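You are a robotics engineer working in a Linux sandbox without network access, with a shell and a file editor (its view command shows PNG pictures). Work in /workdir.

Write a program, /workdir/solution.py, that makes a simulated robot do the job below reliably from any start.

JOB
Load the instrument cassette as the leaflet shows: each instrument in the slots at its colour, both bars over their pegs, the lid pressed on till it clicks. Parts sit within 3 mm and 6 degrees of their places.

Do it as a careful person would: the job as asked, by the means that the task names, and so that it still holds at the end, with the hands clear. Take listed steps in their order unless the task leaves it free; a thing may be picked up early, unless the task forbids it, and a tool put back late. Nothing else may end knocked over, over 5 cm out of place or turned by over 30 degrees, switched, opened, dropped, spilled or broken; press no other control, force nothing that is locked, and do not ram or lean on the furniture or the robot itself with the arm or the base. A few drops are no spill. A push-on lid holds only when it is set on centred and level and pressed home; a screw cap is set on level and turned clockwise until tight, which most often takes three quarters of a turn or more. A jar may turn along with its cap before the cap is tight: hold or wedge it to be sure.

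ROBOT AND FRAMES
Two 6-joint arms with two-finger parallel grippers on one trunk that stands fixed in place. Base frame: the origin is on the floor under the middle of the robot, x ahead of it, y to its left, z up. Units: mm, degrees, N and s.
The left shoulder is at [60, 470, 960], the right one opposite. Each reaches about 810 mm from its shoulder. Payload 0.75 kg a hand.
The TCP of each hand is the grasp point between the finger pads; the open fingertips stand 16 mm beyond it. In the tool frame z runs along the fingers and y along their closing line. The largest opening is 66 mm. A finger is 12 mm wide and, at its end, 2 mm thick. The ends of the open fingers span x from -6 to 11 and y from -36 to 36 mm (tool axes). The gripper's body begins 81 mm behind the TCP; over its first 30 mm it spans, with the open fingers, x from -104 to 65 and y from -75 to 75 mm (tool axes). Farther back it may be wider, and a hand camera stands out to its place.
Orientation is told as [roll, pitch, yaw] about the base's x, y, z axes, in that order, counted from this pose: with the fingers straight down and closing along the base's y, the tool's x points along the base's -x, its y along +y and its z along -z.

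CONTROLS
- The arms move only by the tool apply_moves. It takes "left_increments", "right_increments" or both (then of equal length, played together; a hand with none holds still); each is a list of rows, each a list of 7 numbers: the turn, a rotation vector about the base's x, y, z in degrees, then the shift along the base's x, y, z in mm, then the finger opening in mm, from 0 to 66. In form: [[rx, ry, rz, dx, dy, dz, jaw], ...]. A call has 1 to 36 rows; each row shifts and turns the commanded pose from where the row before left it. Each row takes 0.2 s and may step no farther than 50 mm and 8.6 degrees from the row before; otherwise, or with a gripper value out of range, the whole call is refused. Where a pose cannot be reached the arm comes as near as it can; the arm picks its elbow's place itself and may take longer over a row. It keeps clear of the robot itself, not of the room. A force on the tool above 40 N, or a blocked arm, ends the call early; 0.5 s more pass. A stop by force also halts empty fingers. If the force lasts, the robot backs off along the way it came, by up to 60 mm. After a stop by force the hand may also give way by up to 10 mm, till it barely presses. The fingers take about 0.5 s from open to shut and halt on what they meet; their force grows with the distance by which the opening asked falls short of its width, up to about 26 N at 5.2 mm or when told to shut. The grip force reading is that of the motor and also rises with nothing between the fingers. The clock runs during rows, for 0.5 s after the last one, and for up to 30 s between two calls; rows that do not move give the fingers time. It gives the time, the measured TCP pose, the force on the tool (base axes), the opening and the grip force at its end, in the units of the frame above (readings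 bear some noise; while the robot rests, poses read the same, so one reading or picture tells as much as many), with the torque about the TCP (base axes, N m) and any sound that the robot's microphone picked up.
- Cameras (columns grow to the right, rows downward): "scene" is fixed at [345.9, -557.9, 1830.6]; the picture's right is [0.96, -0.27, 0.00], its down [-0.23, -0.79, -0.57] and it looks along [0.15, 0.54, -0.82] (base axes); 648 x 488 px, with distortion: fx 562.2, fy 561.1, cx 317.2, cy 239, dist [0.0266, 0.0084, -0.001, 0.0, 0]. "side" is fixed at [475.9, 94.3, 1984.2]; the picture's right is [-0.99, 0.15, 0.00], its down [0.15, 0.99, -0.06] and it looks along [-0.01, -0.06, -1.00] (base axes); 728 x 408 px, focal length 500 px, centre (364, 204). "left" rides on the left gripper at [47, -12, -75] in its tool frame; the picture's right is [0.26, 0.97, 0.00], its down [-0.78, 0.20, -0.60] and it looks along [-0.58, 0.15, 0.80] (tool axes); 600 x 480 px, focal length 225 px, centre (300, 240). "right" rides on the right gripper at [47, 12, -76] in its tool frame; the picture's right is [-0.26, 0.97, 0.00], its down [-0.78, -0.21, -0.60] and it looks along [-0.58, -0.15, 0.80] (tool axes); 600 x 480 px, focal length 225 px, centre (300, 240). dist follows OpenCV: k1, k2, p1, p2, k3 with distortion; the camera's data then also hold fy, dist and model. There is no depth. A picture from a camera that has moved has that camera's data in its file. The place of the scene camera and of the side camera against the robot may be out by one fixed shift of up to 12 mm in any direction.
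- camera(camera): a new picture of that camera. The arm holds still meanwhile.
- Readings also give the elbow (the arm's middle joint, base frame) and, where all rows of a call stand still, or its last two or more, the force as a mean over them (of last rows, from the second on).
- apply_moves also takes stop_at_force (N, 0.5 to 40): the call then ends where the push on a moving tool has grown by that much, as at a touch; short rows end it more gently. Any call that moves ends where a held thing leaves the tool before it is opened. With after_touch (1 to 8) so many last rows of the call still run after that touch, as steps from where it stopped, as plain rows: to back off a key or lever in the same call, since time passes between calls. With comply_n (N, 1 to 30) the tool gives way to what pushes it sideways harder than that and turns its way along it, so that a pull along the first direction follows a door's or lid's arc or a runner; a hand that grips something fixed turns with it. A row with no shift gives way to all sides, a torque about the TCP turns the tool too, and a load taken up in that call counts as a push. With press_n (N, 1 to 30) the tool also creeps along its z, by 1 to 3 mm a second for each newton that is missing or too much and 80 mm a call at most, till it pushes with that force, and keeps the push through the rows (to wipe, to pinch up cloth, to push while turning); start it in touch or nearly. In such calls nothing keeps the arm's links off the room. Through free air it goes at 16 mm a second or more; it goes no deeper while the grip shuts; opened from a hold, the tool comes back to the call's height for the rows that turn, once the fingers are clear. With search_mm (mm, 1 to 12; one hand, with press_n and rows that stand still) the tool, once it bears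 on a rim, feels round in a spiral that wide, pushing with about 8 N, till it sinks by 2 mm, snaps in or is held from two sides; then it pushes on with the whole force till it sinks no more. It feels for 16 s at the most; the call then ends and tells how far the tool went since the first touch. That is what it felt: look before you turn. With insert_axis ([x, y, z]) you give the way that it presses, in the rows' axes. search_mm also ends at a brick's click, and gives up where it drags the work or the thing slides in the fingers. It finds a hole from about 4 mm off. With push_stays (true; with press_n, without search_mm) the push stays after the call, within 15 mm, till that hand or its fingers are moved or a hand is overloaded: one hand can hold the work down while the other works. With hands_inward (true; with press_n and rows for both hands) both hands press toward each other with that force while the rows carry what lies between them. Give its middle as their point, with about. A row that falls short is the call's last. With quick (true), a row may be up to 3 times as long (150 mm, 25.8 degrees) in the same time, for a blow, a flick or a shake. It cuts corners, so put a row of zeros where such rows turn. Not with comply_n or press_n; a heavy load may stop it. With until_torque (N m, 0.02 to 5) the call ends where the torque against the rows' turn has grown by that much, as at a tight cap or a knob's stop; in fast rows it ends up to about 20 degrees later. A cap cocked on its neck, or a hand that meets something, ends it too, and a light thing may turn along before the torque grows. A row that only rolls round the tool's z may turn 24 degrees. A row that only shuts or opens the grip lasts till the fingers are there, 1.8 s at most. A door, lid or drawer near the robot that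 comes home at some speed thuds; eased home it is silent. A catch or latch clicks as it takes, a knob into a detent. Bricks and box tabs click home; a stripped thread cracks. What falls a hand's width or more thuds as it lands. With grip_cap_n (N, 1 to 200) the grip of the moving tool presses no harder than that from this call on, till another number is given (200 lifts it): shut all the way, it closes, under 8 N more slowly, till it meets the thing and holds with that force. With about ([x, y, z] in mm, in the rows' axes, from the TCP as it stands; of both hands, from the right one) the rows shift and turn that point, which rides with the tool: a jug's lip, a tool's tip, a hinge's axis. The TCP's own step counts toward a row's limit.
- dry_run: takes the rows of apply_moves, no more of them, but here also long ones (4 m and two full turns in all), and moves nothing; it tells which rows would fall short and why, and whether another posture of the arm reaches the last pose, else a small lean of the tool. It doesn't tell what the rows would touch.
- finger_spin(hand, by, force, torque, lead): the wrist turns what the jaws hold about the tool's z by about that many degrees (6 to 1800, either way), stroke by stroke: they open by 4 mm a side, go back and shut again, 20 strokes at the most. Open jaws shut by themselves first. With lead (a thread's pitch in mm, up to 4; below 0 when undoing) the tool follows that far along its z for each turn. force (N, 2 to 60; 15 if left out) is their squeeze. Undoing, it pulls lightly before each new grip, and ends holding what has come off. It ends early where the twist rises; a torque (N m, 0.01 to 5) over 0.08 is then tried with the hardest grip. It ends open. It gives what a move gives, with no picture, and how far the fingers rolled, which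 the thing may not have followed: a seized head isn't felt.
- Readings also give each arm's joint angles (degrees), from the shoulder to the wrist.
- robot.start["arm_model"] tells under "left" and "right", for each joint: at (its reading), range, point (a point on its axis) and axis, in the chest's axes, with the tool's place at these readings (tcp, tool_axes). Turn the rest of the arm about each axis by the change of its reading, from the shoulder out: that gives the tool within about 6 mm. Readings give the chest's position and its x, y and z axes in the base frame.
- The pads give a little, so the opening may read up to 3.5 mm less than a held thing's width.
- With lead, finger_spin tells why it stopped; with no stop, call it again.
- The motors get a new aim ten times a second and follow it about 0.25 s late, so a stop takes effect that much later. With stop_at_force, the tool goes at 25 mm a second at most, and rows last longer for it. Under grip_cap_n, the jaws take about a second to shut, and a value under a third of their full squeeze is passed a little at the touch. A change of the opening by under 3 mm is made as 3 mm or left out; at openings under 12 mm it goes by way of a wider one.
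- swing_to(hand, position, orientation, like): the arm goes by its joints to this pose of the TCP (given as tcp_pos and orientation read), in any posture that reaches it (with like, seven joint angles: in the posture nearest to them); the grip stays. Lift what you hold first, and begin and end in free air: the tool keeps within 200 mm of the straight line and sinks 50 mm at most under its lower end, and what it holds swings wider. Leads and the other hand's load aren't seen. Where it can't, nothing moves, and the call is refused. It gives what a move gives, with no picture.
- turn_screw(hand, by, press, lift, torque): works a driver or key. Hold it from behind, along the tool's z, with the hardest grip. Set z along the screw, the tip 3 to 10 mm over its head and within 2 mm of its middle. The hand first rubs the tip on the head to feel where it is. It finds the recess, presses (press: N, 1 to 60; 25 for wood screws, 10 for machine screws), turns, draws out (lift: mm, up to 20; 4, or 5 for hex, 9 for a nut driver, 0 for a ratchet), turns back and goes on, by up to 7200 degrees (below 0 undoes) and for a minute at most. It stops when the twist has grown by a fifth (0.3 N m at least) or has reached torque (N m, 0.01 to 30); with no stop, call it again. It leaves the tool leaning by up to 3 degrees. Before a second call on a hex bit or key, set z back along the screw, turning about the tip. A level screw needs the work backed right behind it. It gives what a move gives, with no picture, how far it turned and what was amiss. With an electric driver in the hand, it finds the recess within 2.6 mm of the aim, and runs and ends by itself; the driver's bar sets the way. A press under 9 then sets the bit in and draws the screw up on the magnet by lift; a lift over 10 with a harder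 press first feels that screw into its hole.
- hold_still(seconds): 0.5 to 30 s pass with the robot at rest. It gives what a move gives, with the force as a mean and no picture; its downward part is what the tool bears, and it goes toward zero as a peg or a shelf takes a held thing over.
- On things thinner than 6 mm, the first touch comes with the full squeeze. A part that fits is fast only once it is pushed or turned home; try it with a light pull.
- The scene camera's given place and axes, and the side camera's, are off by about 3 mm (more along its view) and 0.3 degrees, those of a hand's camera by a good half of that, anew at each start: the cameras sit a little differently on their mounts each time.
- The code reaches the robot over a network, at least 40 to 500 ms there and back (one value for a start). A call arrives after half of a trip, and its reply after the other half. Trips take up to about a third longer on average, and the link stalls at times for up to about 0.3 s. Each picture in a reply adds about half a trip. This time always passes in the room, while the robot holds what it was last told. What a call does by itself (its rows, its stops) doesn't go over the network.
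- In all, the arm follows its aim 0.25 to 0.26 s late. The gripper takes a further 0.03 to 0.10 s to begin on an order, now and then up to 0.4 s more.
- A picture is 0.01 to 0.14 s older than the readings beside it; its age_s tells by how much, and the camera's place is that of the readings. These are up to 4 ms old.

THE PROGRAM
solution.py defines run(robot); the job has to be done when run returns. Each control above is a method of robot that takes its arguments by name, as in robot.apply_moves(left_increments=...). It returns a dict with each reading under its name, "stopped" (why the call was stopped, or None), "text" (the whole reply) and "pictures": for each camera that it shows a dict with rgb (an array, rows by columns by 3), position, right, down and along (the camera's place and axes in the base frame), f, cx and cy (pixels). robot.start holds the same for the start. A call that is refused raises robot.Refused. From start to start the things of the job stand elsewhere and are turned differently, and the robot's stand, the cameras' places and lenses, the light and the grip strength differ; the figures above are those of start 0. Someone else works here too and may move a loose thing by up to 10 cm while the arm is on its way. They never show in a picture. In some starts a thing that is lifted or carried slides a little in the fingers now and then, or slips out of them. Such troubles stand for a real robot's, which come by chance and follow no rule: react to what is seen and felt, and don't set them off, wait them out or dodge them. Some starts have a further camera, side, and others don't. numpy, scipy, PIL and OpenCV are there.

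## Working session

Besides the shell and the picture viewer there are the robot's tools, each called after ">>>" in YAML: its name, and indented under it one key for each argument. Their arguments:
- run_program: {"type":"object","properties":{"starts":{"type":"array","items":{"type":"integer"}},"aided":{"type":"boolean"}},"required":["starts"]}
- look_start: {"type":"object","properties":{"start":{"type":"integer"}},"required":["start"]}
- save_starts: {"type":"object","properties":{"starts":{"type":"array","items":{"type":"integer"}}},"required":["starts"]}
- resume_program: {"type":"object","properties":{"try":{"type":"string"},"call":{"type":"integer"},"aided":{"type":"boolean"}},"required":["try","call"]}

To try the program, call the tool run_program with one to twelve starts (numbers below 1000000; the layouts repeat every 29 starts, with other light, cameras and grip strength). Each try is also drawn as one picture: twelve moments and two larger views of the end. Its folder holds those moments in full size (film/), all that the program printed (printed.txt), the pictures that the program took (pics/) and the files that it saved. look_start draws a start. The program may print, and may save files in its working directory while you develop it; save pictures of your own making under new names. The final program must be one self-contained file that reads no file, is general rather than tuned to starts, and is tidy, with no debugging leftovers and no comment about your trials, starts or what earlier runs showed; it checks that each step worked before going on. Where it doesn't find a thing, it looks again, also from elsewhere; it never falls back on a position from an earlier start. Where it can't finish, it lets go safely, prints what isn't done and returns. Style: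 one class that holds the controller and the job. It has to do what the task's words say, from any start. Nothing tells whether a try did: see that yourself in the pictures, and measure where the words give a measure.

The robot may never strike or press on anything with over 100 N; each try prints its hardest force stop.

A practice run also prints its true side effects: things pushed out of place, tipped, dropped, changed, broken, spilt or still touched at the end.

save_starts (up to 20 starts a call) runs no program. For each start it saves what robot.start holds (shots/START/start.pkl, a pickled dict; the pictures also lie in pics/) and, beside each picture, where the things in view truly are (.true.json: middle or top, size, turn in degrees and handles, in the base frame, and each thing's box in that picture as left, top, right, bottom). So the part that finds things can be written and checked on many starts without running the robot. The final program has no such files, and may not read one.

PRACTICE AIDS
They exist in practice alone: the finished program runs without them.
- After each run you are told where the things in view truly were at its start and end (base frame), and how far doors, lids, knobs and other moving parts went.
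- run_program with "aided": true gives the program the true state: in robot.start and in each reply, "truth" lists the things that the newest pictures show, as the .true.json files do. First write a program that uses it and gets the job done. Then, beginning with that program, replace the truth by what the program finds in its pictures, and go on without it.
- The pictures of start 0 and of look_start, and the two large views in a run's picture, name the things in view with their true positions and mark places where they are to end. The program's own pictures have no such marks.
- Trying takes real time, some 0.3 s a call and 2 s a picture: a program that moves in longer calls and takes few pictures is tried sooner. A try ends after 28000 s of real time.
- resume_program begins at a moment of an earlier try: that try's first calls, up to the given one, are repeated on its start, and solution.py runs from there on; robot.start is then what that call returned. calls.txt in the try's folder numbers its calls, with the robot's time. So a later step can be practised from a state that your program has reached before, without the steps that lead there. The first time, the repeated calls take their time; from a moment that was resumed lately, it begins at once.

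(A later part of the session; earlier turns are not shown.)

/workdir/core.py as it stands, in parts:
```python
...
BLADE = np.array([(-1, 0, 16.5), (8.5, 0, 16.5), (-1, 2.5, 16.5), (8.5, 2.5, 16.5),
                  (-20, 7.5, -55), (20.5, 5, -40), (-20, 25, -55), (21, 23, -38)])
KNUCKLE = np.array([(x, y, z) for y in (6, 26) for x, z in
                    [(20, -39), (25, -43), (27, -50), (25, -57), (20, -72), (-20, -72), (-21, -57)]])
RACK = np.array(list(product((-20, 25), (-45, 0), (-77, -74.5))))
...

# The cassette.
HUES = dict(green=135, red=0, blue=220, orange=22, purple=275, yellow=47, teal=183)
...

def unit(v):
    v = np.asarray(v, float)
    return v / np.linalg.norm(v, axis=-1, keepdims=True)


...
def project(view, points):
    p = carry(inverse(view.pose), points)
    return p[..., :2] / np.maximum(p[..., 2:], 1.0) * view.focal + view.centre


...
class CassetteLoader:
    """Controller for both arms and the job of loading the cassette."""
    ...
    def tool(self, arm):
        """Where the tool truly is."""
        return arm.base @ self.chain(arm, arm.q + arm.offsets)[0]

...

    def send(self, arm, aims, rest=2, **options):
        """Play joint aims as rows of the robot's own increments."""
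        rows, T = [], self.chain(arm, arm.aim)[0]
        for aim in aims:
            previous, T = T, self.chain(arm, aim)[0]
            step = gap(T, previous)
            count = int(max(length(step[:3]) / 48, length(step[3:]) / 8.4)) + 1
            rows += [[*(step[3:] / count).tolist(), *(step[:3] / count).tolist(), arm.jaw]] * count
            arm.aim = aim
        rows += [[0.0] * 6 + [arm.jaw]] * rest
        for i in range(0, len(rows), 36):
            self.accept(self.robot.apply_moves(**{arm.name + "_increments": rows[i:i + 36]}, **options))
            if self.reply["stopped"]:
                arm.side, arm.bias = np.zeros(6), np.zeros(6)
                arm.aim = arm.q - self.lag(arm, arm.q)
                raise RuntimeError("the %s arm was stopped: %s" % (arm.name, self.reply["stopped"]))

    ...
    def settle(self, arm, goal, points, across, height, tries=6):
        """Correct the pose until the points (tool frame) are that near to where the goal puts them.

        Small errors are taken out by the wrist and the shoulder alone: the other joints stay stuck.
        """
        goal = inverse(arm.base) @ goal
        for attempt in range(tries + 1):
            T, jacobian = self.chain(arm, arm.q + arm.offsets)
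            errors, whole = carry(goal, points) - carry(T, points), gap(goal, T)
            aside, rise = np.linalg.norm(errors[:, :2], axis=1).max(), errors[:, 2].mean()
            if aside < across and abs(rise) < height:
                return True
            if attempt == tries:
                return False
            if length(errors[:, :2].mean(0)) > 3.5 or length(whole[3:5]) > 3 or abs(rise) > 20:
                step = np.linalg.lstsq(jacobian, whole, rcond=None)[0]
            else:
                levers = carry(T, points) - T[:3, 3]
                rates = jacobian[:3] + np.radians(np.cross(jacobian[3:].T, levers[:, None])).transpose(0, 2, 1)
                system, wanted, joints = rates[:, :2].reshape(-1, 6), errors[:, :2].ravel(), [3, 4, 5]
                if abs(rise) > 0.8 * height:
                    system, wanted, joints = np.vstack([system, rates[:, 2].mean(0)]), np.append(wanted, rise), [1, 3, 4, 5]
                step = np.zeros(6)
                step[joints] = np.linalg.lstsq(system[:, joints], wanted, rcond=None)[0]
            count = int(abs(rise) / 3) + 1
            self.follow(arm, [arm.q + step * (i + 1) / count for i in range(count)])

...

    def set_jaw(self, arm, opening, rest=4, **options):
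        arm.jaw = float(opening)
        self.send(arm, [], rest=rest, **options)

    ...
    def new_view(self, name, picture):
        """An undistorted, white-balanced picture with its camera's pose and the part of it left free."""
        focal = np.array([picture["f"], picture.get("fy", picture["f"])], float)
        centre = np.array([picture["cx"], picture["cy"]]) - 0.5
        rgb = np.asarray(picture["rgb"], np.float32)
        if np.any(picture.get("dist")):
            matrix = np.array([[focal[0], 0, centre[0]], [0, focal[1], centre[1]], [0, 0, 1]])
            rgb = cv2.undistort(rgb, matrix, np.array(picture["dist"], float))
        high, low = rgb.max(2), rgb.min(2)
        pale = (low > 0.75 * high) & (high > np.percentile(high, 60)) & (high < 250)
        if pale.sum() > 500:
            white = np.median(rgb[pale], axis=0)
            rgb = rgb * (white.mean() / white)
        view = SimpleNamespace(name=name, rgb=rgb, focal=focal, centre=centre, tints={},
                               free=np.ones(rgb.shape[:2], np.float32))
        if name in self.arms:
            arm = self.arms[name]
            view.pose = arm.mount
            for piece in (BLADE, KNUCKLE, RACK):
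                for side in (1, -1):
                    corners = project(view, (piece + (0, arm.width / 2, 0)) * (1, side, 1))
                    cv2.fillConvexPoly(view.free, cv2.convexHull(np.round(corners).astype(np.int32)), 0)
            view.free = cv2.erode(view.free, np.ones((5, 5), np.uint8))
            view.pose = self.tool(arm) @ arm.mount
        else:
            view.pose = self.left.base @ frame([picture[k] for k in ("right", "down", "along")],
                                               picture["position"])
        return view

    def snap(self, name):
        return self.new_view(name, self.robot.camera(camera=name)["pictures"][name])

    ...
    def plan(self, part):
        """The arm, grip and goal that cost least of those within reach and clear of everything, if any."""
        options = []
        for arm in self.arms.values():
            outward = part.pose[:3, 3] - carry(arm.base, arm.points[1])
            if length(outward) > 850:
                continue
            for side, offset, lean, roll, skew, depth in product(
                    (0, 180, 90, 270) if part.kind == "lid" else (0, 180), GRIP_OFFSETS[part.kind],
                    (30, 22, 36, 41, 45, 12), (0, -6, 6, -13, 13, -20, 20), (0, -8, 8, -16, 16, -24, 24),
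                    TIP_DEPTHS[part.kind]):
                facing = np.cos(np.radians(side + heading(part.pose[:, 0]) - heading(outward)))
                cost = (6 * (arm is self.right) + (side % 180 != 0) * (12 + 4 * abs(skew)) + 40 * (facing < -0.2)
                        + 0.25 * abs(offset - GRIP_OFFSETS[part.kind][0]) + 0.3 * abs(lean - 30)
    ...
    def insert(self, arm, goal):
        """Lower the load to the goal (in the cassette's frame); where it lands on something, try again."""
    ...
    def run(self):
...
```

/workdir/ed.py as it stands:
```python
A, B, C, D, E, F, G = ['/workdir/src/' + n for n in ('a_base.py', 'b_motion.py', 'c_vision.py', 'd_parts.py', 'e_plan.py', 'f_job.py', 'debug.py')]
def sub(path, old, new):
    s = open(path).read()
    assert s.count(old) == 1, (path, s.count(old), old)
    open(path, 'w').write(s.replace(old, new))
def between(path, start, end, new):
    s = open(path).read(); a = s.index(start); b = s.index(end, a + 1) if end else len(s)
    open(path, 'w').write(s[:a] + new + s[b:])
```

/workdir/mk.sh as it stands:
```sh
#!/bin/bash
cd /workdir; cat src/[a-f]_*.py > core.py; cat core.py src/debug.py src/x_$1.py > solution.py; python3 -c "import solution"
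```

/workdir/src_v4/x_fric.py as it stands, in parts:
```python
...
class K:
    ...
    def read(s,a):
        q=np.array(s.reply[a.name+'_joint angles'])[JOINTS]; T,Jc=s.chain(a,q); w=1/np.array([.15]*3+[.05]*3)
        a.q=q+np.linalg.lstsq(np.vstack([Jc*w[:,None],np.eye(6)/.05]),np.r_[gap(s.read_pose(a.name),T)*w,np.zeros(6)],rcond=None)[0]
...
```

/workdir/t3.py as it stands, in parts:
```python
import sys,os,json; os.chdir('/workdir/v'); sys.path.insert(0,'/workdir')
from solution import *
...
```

>>> run_program:
  starts: [336,342,343,322]

```text
start 336: the program ran to its end; ended at 1055 s after 456 calls; force stops 0; side effects: none; picture: runs/040_start336/film.png
truly, at the start (base frame, mm): blue mirror middle [524.0, 248.0, 925.0], turned -96.0 degrees; red explorer middle [519.0, 342.0, 925.0], turned -96.0 degrees; green scaler middle [503.0, 188.0, 925.0], turned -96.0 degrees; yellow excavator middle [516.0, 311.0, 925.0], turned -96.0 degrees; purple plugger middle [506.0, 218.0, 925.0], turned -96.0 degrees; orange burnisher middle [513.0, 280.0, 925.0], turned -96.0 degrees; retaining bar middle [654.0, 238.0, 921.0], turned -96.0 degrees; retaining bar middle [633.0, 39.0, 921.0], turned -96.0 degrees; cassette lid middle [487.0, -160.0, 922.0], turned -96.0 degrees; instrument cassette middle [490.0, 62.0, 927.0], turned -96.0 degrees; instrument board middle [528.0, 45.0, 914.0], turned -96.0 degrees
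truly, at the end (base frame, mm): blue mirror middle [510.0, 122.0, 926.0], turned -96.0 degrees; red explorer middle [493.0, 99.0, 926.0], turned -96.0 degrees; green scaler middle [491.0, 74.0, 926.0], turned -96.0 degrees; yellow excavator middle [487.0, 49.0, 926.0], turned -96.0 degrees; purple plugger middle [485.0, 24.0, 926.0], turned -96.0 degrees; orange burnisher middle [483.0, -1.0, 926.0], turned -96.0 degrees; retaining bar middle [523.0, 58.0, 936.0], turned -96.0 degrees; retaining bar middle [456.0, 65.0, 936.0], turned -96.0 degrees; cassette lid middle [489.0, 61.0, 953.0], turned -96.0 degrees; folded scrub top middle [728.0, -457.0, 929.0], turned -95.0 degrees; folded scrub top middle [734.0, -453.0, 909.0], turned -97.0 degrees; instrument cassette middle [489.0, 61.0, 927.0], turned -96.0 degrees
blue instrument: injected
ok blu 0.6 0.2 c94 p9
second bar: injected
ok sec 1.2 -0.5 c252 p17
lid: injected
ok lid 0.9 0.4 c395 p8
The cassette is loaded and closed.

start 342: the program ran to its end; ended at 1206 s after 550 calls; force stops 0; side effects: none; picture: runs/040_start342/film.png
truly, at the start (base frame, mm): blue mirror middle [560.0, 302.0, 925.0], turned -89.0 degrees; red explorer middle [544.0, 395.0, 925.0], turned -89.0 degrees; green scaler middle [546.0, 240.0, 925.0], turned -89.0 degrees; yellow excavator middle [545.0, 364.0, 925.0], turned -89.0 degrees; purple plugger middle [546.0, 271.0, 925.0], turned -89.0 degrees; orange burnisher middle [545.0, 333.0, 925.0], turned -89.0 degrees; retaining bar middle [690.0, 308.0, 921.0], turned -89.0 degrees; retaining bar middle [692.0, 108.0, 921.0], turned -89.0 degrees; cassette lid middle [525.0, -142.0, 920.0], turned 177.0 degrees; instrument cassette middle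 [547.0, 114.0, 927.0], turned -89.0 degrees; instrument board middle [587.0, 102.0, 914.0], turned -89.0 degrees
truly, at the end (base frame, mm): blue mirror middle [551.0, 183.0, 926.0], turned -86.0 degrees; red explorer middle [536.0, 157.0, 926.0], turned -86.0 degrees; green scaler middle [537.0, 132.0, 926.0], turned -87.0 degrees; yellow excavator middle [538.0, 107.0, 926.0], turned -87.0 degrees; purple plugger middle [542.0, 82.0, 926.0], turned -86.0 degrees; orange burnisher middle [542.0, 57.0, 926.0], turned -86.0 degrees; retaining bar middle [572.0, 121.0, 936.0], turned -86.0 degrees; retaining bar middle [504.0, 117.0, 936.0], turned -86.0 degrees; cassette lid middle [538.0, 119.0, 953.0], turned -86.0 degrees; instrument cassette middle [538.0, 119.0, 927.0], turned -86.0 degrees
blue instrument: injected
ok blu 1.2 -0.8 c96 p9
ok fir 0.4 -1.0 c222 p6
second bar: injected
  CASSETTE MOVED [-9.1  5.8  0.   0.   0.   2.8]
ok sec 0.4 -1.2 c274 p22
lid: injected
ok lid 1.7 -0.2 c438 p13
The cassette is loaded and closed.

start 343: the program ran to its end; ended at 801 s after 402 calls; force stops 0; side effects: none; picture: runs/040_start343/film.png
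truly, at the start (base frame, mm): blue mirror middle [525.0, 211.0, 925.0], turned -95.0 degrees; red explorer middle [518.0, 305.0, 925.0], turned -95.0 degrees; green scaler middle [506.0, 151.0, 925.0], turned -95.0 degrees; yellow excavator middle [516.0, 274.0, 925.0], turned -95.0 degrees; purple plugger middle [508.0, 182.0, 925.0], turned -95.0 degrees; orange burnisher middle [513.0, 243.0, 925.0], turned -95.0 degrees; retaining bar middle [656.0, 205.0, 921.0], turned -95.0 degrees; retaining bar middle [639.0, 6.0, 921.0], turned -95.0 degrees; cassette lid middle [497.0, -197.0, 922.0], turned -95.0 degrees; instrument cassette middle [495.0, 24.0, 927.0], turned -95.0 degrees; instrument board middle [534.0, 9.0, 914.0], turned -95.0 degrees
truly, at the end (base frame, mm): blue mirror middle [478.0, 99.0, 926.0], turned -88.0 degrees; red explorer middle [464.0, 73.0, 926.0], turned -87.0 degrees; green scaler middle [465.0, 48.0, 926.0], turned -87.0 degrees; yellow excavator middle [467.0, 23.0, 926.0], turned -87.0 degrees; purple plugger middle [468.0, -2.0, 926.0], turned -87.0 degrees; orange burnisher middle [470.0, -27.0, 926.0], turned -87.0 degrees; retaining bar middle [500.0, 37.0, 936.0], turned -87.0 degrees; retaining bar middle [682.0, -8.0, 917.0], turned -126.0 degrees; cassette lid middle [497.0, -197.0, 922.0], turned -95.0 degrees
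blue instrument: injected
ok blu 1.0 1.0 c86 p9
second bar: injected
  CASSETTE MOVED [-7.5  3.5  0.   0.   0.   3.1]
  CASSETTE MOVED [-16.6   8.2   0.    0.    0.    6.6]
  CASSETTE MOVED [-30.5   8.3   0.    0.    0.    7.4]
second bar: there is no way to grip it
second bar: there is no way to grip it
second bar: there is no way to grip it
second bar: there is no way to grip it
second bar: there is no way to grip it
second bar: there is no way to grip it
second bar: there is no way to grip it
second bar: there is no way to grip it
second bar: there is no way to grip it
second bar: there is no way to grip it
FAILED sec 253.1 -18.9 c251 p25
giving up on the second bar
Not in place: second bar, lid

start 322: the program ran to its end; ended at 795 s after 418 calls; force stops 0; side effects: none; picture: runs/040_start322/film.png
truly, at the start (base frame, mm): blue mirror middle [510.0, 249.0, 925.0], turned -96.0 degrees; red explorer middle [505.0, 343.0, 925.0], turned -96.0 degrees; green scaler middle [489.0, 189.0, 925.0], turned -96.0 degrees; yellow excavator middle [502.0, 312.0, 925.0], turned -96.0 degrees; purple plugger middle [492.0, 220.0, 925.0], turned -96.0 degrees; orange burnisher middle [499.0, 281.0, 925.0], turned -96.0 degrees; retaining bar middle [640.0, 240.0, 921.0], turned -96.0 degrees; retaining bar middle [620.0, 41.0, 921.0], turned -96.0 degrees; cassette lid middle [475.0, -159.0, 922.0], turned -96.0 degrees; instrument cassette middle [477.0, 63.0, 927.0], turned -96.0 degrees; instrument board middle [515.0, 47.0, 914.0], turned -96.0 degrees
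truly, at the end (base frame, mm): blue mirror middle [498.0, 124.0, 926.0], turned -96.0 degrees; red explorer middle [480.0, 101.0, 926.0], turned -96.0 degrees; green scaler middle [478.0, 76.0, 926.0], turned -96.0 degrees; yellow excavator middle [475.0, 51.0, 926.0], turned -96.0 degrees; purple plugger middle [473.0, 25.0, 926.0], turned -96.0 degrees; orange burnisher middle [470.0, 2.0, 926.0], turned -96.0 degrees; retaining bar middle [510.0, 60.0, 936.0], turned -96.0 degrees; retaining bar middle [443.0, 67.0, 936.0], turned -96.0 degrees; cassette lid middle [476.0, 63.0, 953.0], turned -96.0 degrees; folded scrub top middle [718.0, -454.0, 929.0], turned -94.0 degrees; folded scrub top middle [724.0, -450.0, 909.0], turned -97.0 degrees; instrument cassette middle [476.0, 63.0, 927.0], turned -96.0 degrees
blue instrument: injected
ok blu 0.8 1.7 c101 p9
second bar: injected
ok sec 1.1 -1.0 c257 p15
lid: injected
ok lid 0.7 0.1 c356 p8
The cassette is loaded and closed.
```

```bash
cd /workdir && cp -r src src_v5 && cat > /tmp/e.py <<'EOF'
import sys; sys.path.insert(0,'/workdir')
from ed import *
sub(B, "def send(self, arm, aims, rest=2, **options):", "def send(self, arm, aims, rest=2):")
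sub(B, "rows[i:i + 36]}, **options))", "rows[i:i + 36]}))")
sub(B, "def set_jaw(self, arm, opening, rest=4, **options):", "def set_jaw(self, arm, opening, rest=4):")
sub(B, "rest=rest, **options)", "rest=rest)")
sub(B, '''                    system, wanted, joints = np.vstack([system, rates[:, 2].mean(0)]), np.append(wanted, rise), [1, 3, 4, 5]
''', '''                    system, wanted = np.vstack([system, rates[:, 2].mean(0)]), np.append(wanted, rise)
                    joints = [1, 3, 4, 5]
''')
between(C, "        view = SimpleNamespace(name=name, rgb=rgb", "    def snap(", '''        arm = self.arms[name]
        view = SimpleNamespace(rgb=rgb, focal=focal, centre=centre, pose=arm.mount, tints={}, shows_floor=False,
                               free=np.ones(rgb.shape[:2], np.float32))
        for piece, side in product((BLADE, KNUCKLE, RACK), (1, -1)):
            corners = project(view, (piece + (0, arm.width / 2, 0)) * (1, side, 1))
            cv2.fillConvexPoly(view.free, cv2.convexHull(np.round(corners).astype(np.int32)), 0)
        view.free = cv2.erode(view.free, np.ones((5, 5), np.uint8))
        view.pose = self.tool(arm) @ arm.mount
        return view

''')
sub(C, '''"""An undistorted, white-balanced picture with its camera's pose and the part of it left free."""''',
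       '''"""A hand's picture, undistorted and white-balanced, with its pose and what the fingers leave free."""''')
between(A, "# The cassette.", "\n\ndef unit(", '''# Hues, and their change where a picture's red is overexposed.
HUES = dict(green=135, red=0, blue=220, orange=22, purple=275, yellow=47, teal=183)
BURNT = dict(orange=7, yellow=11)

# The cassette and its lid, the level of the board, and the places round the cassette to look at.
HOLE_PITCH = 9.5
FLOOR_HOLES = np.array([(i - 8.5, j - 8.5, 0) for i in range(18) for j in range(18)]) * HOLE_PITCH + (-0.75, 1.25, 0)
LID_HOLES = FLOOR_HOLES[(np.abs(FLOOR_HOLES[:, 0] - 4) > 33) | (np.abs(FLOOR_HOLES[:, 1]) > 48)]
SLOT_PITCH, SLOT_Z, BAR_Z, LID_Z = 25.0, 12.5, 23.5, 36.0
RIM = np.array([93.0, 95.0, 32.5])
COMB_X, COMB_TOP, PEG_Y, PEG_TOP = 34.0, 17.0, 79.0, 27.5
TAB_DEPTH = 12.0
BOARD = -5.5
LOOKOUTS = [(10, 215), (70, 0), (10, -210), (90, 290), (-60, 300), (-60, 40), (170, 150), (150, -150), (-60, -260)]

# The parts, each with its x along its length: half sizes of what is gripped (of the lid, the handle).
INSTRUMENTS = ["green", "red", "blue", "orange", "purple", "yellow"]
HALF = dict(instrument=np.array([55, 5.5, 5.5]), bar=np.array([88, 7, 5.0]), lid=np.array([25, 7.5, 8.0]))
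CIRCLE = np.array([(np.cos(angle), np.sin(angle), 0) for angle in np.radians(np.arange(9, 360, 18))])
BAR_HOLES = np.vstack([3 * CIRCLE + (x, 0, HALF["bar"][2]) for x in (PEG_Y, -PEG_Y)])

# Taking a part, all from its middle: where its rests stand and how high they reach, where along it the
# fingers may grip and how deep they go, and the heights at which it is sought in the hand.
SUPPORTS = dict(instrument=(COMB_X, 3.0), bar=(54.5, -5.0))
GRIP_OFFSETS = dict(instrument=(0, -12, 12, -30, 30), bar=(20, 0, -25, -38, 45, -50, -66, -78), lid=(0,))
TIP_DEPTHS = dict(instrument=(8.0, 4.5), bar=(6.0, 4.0), lid=(4.0,))
SLIPS = dict(instrument=(0, -3.5, -7, -10.5, 3), bar=(0, -3.5, -7, -10.5, 3), lid=(0, -8))

# Putting it in: the points that are lined up, at what height and how finely, the lengthwise shift of
# each attempt, the height at which it is let go, and within what of that it counts as having gone in.
SPAN = dict(instrument=COMB_X, bar=PEG_Y, lid=90.0)
HOVER = dict(instrument=12.0, bar=12.5, lid=16.0)
AIM = dict(instrument=0.8, bar=0.55, lid=0.7)
NUDGES = dict(instrument=(0, 0, 0), bar=(0, 0, 0, 1.5, -1.5, 0, 3, -3, 0), lid=(0, 0, 0, 0))
DROP = dict(instrument=1.0, bar=2.0, lid=1.0)
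ENTERED = dict(instrument=5.0, bar=3.0, lid=3.5)
''')
sub(F, '''        """The arm, grip and goal that cost least of those within reach and clear of everything, if any."""
''', '''        """The arm, grip and goal that cost least of those within reach and clear of everything, if any.

        A narrow opening costs more, and most if a finger's heel may brush the rim.
        """
''')
EOF
python3 /tmp/e.py && cat > final.sh <<'EOF'
#!/bin/bash
cd /workdir; cat src/[a-f]_*.py > core.py
grep -v 'self\.last_holes\|self\.last_floor\|self\.last_fit\|self\.free_fit' core.py > solution.py
printf '\n\ndef run(robot):\n    CassetteLoader(robot).run()\n' >> solution.py
python3 -c "import solution"
EOF
chmod +x final.sh; ./mk.sh job && python3 t3.py 1 | cut -c1-200; ./final.sh; wc solution.py; awk 'length>120{print FILENAME": "FNR": "length}' solution.py; python3 -m pyflakes solution.py 2>&1 | head -3
python3 - <<'EOF'
import ast,re
s=open('/workdir/solution.py').read(); t=ast.parse(s)
names=[n.name for n in ast.walk(t) if isinstance(n,ast.FunctionDef)]+re.findall(r'\b[A-Z][A-Z_]{2,}\b',s)
print('unused',[n for n in set(names) if len(re.findall(r'\b%s\b'%n,s))<2])
print(re.findall(r'truth|open\(|pickle|debug|trial',s))
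EOF
```

```text
1 gre:l l22 r-0 s-0 o0 j23 | fir:l l30 r-0 s-0 o20 j26 | sec:l l45 r-0 s-0 o20 j26 | lid:r l41 r-0 s0 o-0 j27 STAGE[ -11.  -117.8]
 1348  8469 70570 solution.py
python3.13: No module named pyflakes
unused ['__init__', 'INTER_LINEAR']
[]
```

```bash
cd /workdir && ./final.sh && wc -l solution.py && md5sum solution.py && sed -n 1,120p solution.py
```

```text
1348 solution.py
57e90e768aff9b0f9ea96592d0c80e8b  solution.py
"""Load the instrument cassette: six instruments, two retaining bars, then the lid.

All poses are 4 x 4 matrices in the cassette's frame (origin in the middle of its floor, x away
from the robot, z up; mm and degrees). The perforation of the floor serves as a calibration
target: each hand picture that shows it refines that arm's joint offsets and camera mount.
"""
from itertools import product
from types import SimpleNamespace

import cv2
import numpy as np
from scipy.optimize import least_squares
from scipy.spatial import cKDTree
from scipy.spatial.transform import Rotation

# The arms: moving joints, how far each sags and sticks (degrees) at a middling reach, and how stiff
# it is (N mm per square degree).
JOINTS = [0, 1, 3, 4, 5, 6]
SAG = np.array([0.0, 1.1, 0.6, 0.0, 0.15, 0.0])
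SLACK = np.array([0.2, 0.65, 0.42, 0.18, 0.14, 0.28])
STIFFNESS = np.array([60.0, 60.0, 42.0, 15.0, 14.0, 8.0])
BIAS_RANGE = (-1.0, -1.2, -3.0, -1.6, -1.6, -1.6), (1.0, 2.0, 2.4, 1.6, 1.8, 1.8)
STRAIGHTEST = 35.5
FINGERS_DOWN = np.diag([-1.0, 1.0, -1.0, 1.0])

# The hand in the tool's frame: a finger as three convex pieces, its back edge and its heel (y counted
# from its pad), the body as boxes, and the middle of the pads.
BLADE = np.array([(-1, 0, 16.5), (8.5, 0, 16.5), (-1, 2.5, 16.5), (8.5, 2.5, 16.5),
                  (-20, 7.5, -55), (20.5, 5, -40), (-20, 25, -55), (21, 23, -38)])
KNUCKLE = np.array([(x, y, z) for y in (6, 26) for x, z in
                    [(20, -39), (25, -43), (27, -50), (25, -57), (20, -72), (-20, -72), (-21, -57)]])
RACK = np.array(list(product((-20, 25), (-45, 0), (-77, -74.5))))
SPINE = np.linspace((-9, 5, -2), (-16, 9, -30), 15)
HEEL = np.vstack([np.linspace((x, 17.3 - x / 7, -28), (x, 23.3 - x / 7, -46), 7) for x in range(-23, -4, 3)])
BODY = [((-104, -22, -135), (-60, 22, -96)), ((-20, -75, -105), (20, 75, -81)),
        ((-60, -35, -200), (45, 35, -90)), ((35, -25, -100), (65, 25, -63))]
PAD = np.array([3.7, 0.0, 11.0])

# Hues, and their change where a picture's red is overexposed.
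HUES = dict(green=135, red=0, blue=220, orange=22, purple=275, yellow=47, teal=183)
BURNT = dict(orange=7, yellow=11)

# The cassette and its lid, the level of the board, and the places round the cassette to look at.
HOLE_PITCH = 9.5
FLOOR_HOLES = np.array([(i - 8.5, j - 8.5, 0) for i in range(18) for j in range(18)]) * HOLE_PITCH + (-0.75, 1.25, 0)
LID_HOLES = FLOOR_HOLES[(np.abs(FLOOR_HOLES[:, 0] - 4) > 33) | (np.abs(FLOOR_HOLES[:, 1]) > 48)]
SLOT_PITCH, SLOT_Z, BAR_Z, LID_Z = 25.0, 12.5, 23.5, 36.0
RIM = np.array([93.0, 95.0, 32.5])
COMB_X, COMB_TOP, PEG_Y, PEG_TOP = 34.0, 17.0, 79.0, 27.5
TAB_DEPTH = 12.0
BOARD = -5.5
LOOKOUTS = [(10, 215), (70, 0), (10, -210), (90, 290), (-60, 300), (-60, 40), (170, 150), (150, -150), (-60, -260)]

# The parts, each with its x along its length: half sizes of what is gripped (of the lid, the handle).
INSTRUMENTS = ["green", "red", "blue", "orange", "purple", "yellow"]
HALF = dict(instrument=np.array([55, 5.5, 5.5]), bar=np.array([88, 7, 5.0]), lid=np.array([25, 7.5, 8.0]))
CIRCLE = np.array([(np.cos(angle), np.sin(angle), 0) for angle in np.radians(np.arange(9, 360, 18))])
BAR_HOLES = np.vstack([3 * CIRCLE + (x, 0, HALF["bar"][2]) for x in (PEG_Y, -PEG_Y)])

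# Taking a part, all from its middle: where its rests stand and how high they reach, where along it the
# fingers may grip and how deep they go, and the heights at which it is sought in the hand.
SUPPORTS = dict(instrument=(COMB_X, 3.0), bar=(54.5, -5.0))
GRIP_OFFSETS = dict(instrument=(0, -12, 12, -30, 30), bar=(20, 0, -25, -38, 45, -50, -66, -78), lid=(0,))
TIP_DEPTHS = dict(instrument=(8.0, 4.5), bar=(6.0, 4.0), lid=(4.0,))
SLIPS = dict(instrument=(0, -3.5, -7, -10.5, 3), bar=(0, -3.5, -7, -10.5, 3), lid=(0, -8))

# Putting it in: the points that are lined up, at what height and how finely, the lengthwise shift of
# each attempt, the height at which it is let go, and within what of that it counts as having gone in.
SPAN = dict(instrument=COMB_X, bar=PEG_Y, lid=90.0)
HOVER = dict(instrument=12.0, bar=12.5, lid=16.0)
AIM = dict(instrument=0.8, bar=0.55, lid=0.7)
NUDGES = dict(instrument=(0, 0, 0), bar=(0, 0, 0, 1.5, -1.5, 0, 3, -3, 0), lid=(0, 0, 0, 0))
DROP = dict(instrument=1.0, bar=2.0, lid=1.0)
ENTERED = dict(instrument=5.0, bar=3.0, lid=3.5)


def unit(v):
    v = np.asarray(v, float)
    return v / np.linalg.norm(v, axis=-1, keepdims=True)


def length(v):
    return float(np.linalg.norm(v))


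def turn(x=0.0, y=0.0, z=0.0):
    """Pose that turns by a rotation vector."""
    T = np.eye(4)
    T[:3, :3] = cv2.Rodrigues(np.radians([float(x), float(y), float(z)]))[0]
    return T


def shift(x=0.0, y=0.0, z=0.0):
    T = np.eye(4)
    T[:3, 3] = x, y, z
    return T


def frame(axes, origin):
    """Pose from three nearly orthogonal axes and an origin."""
    u, _, v = np.linalg.svd(np.array(axes, float).T)
    T = shift(*origin)
    T[:3, :3] = u @ v
    return T


def inverse(T):
    return np.linalg.inv(T)


def carry(T, points):
    return np.asarray(points, float) @ T[:3, :3].T + T[:3, 3]


def nudged(T, step):
    """The pose shifted by step[:3] and turned about its own origin by step[3:], in outer axes."""
    out = turn(*step[3:]) @ T
    out[:3, 3] = T[:3, 3] + step[:3]
    return out
```

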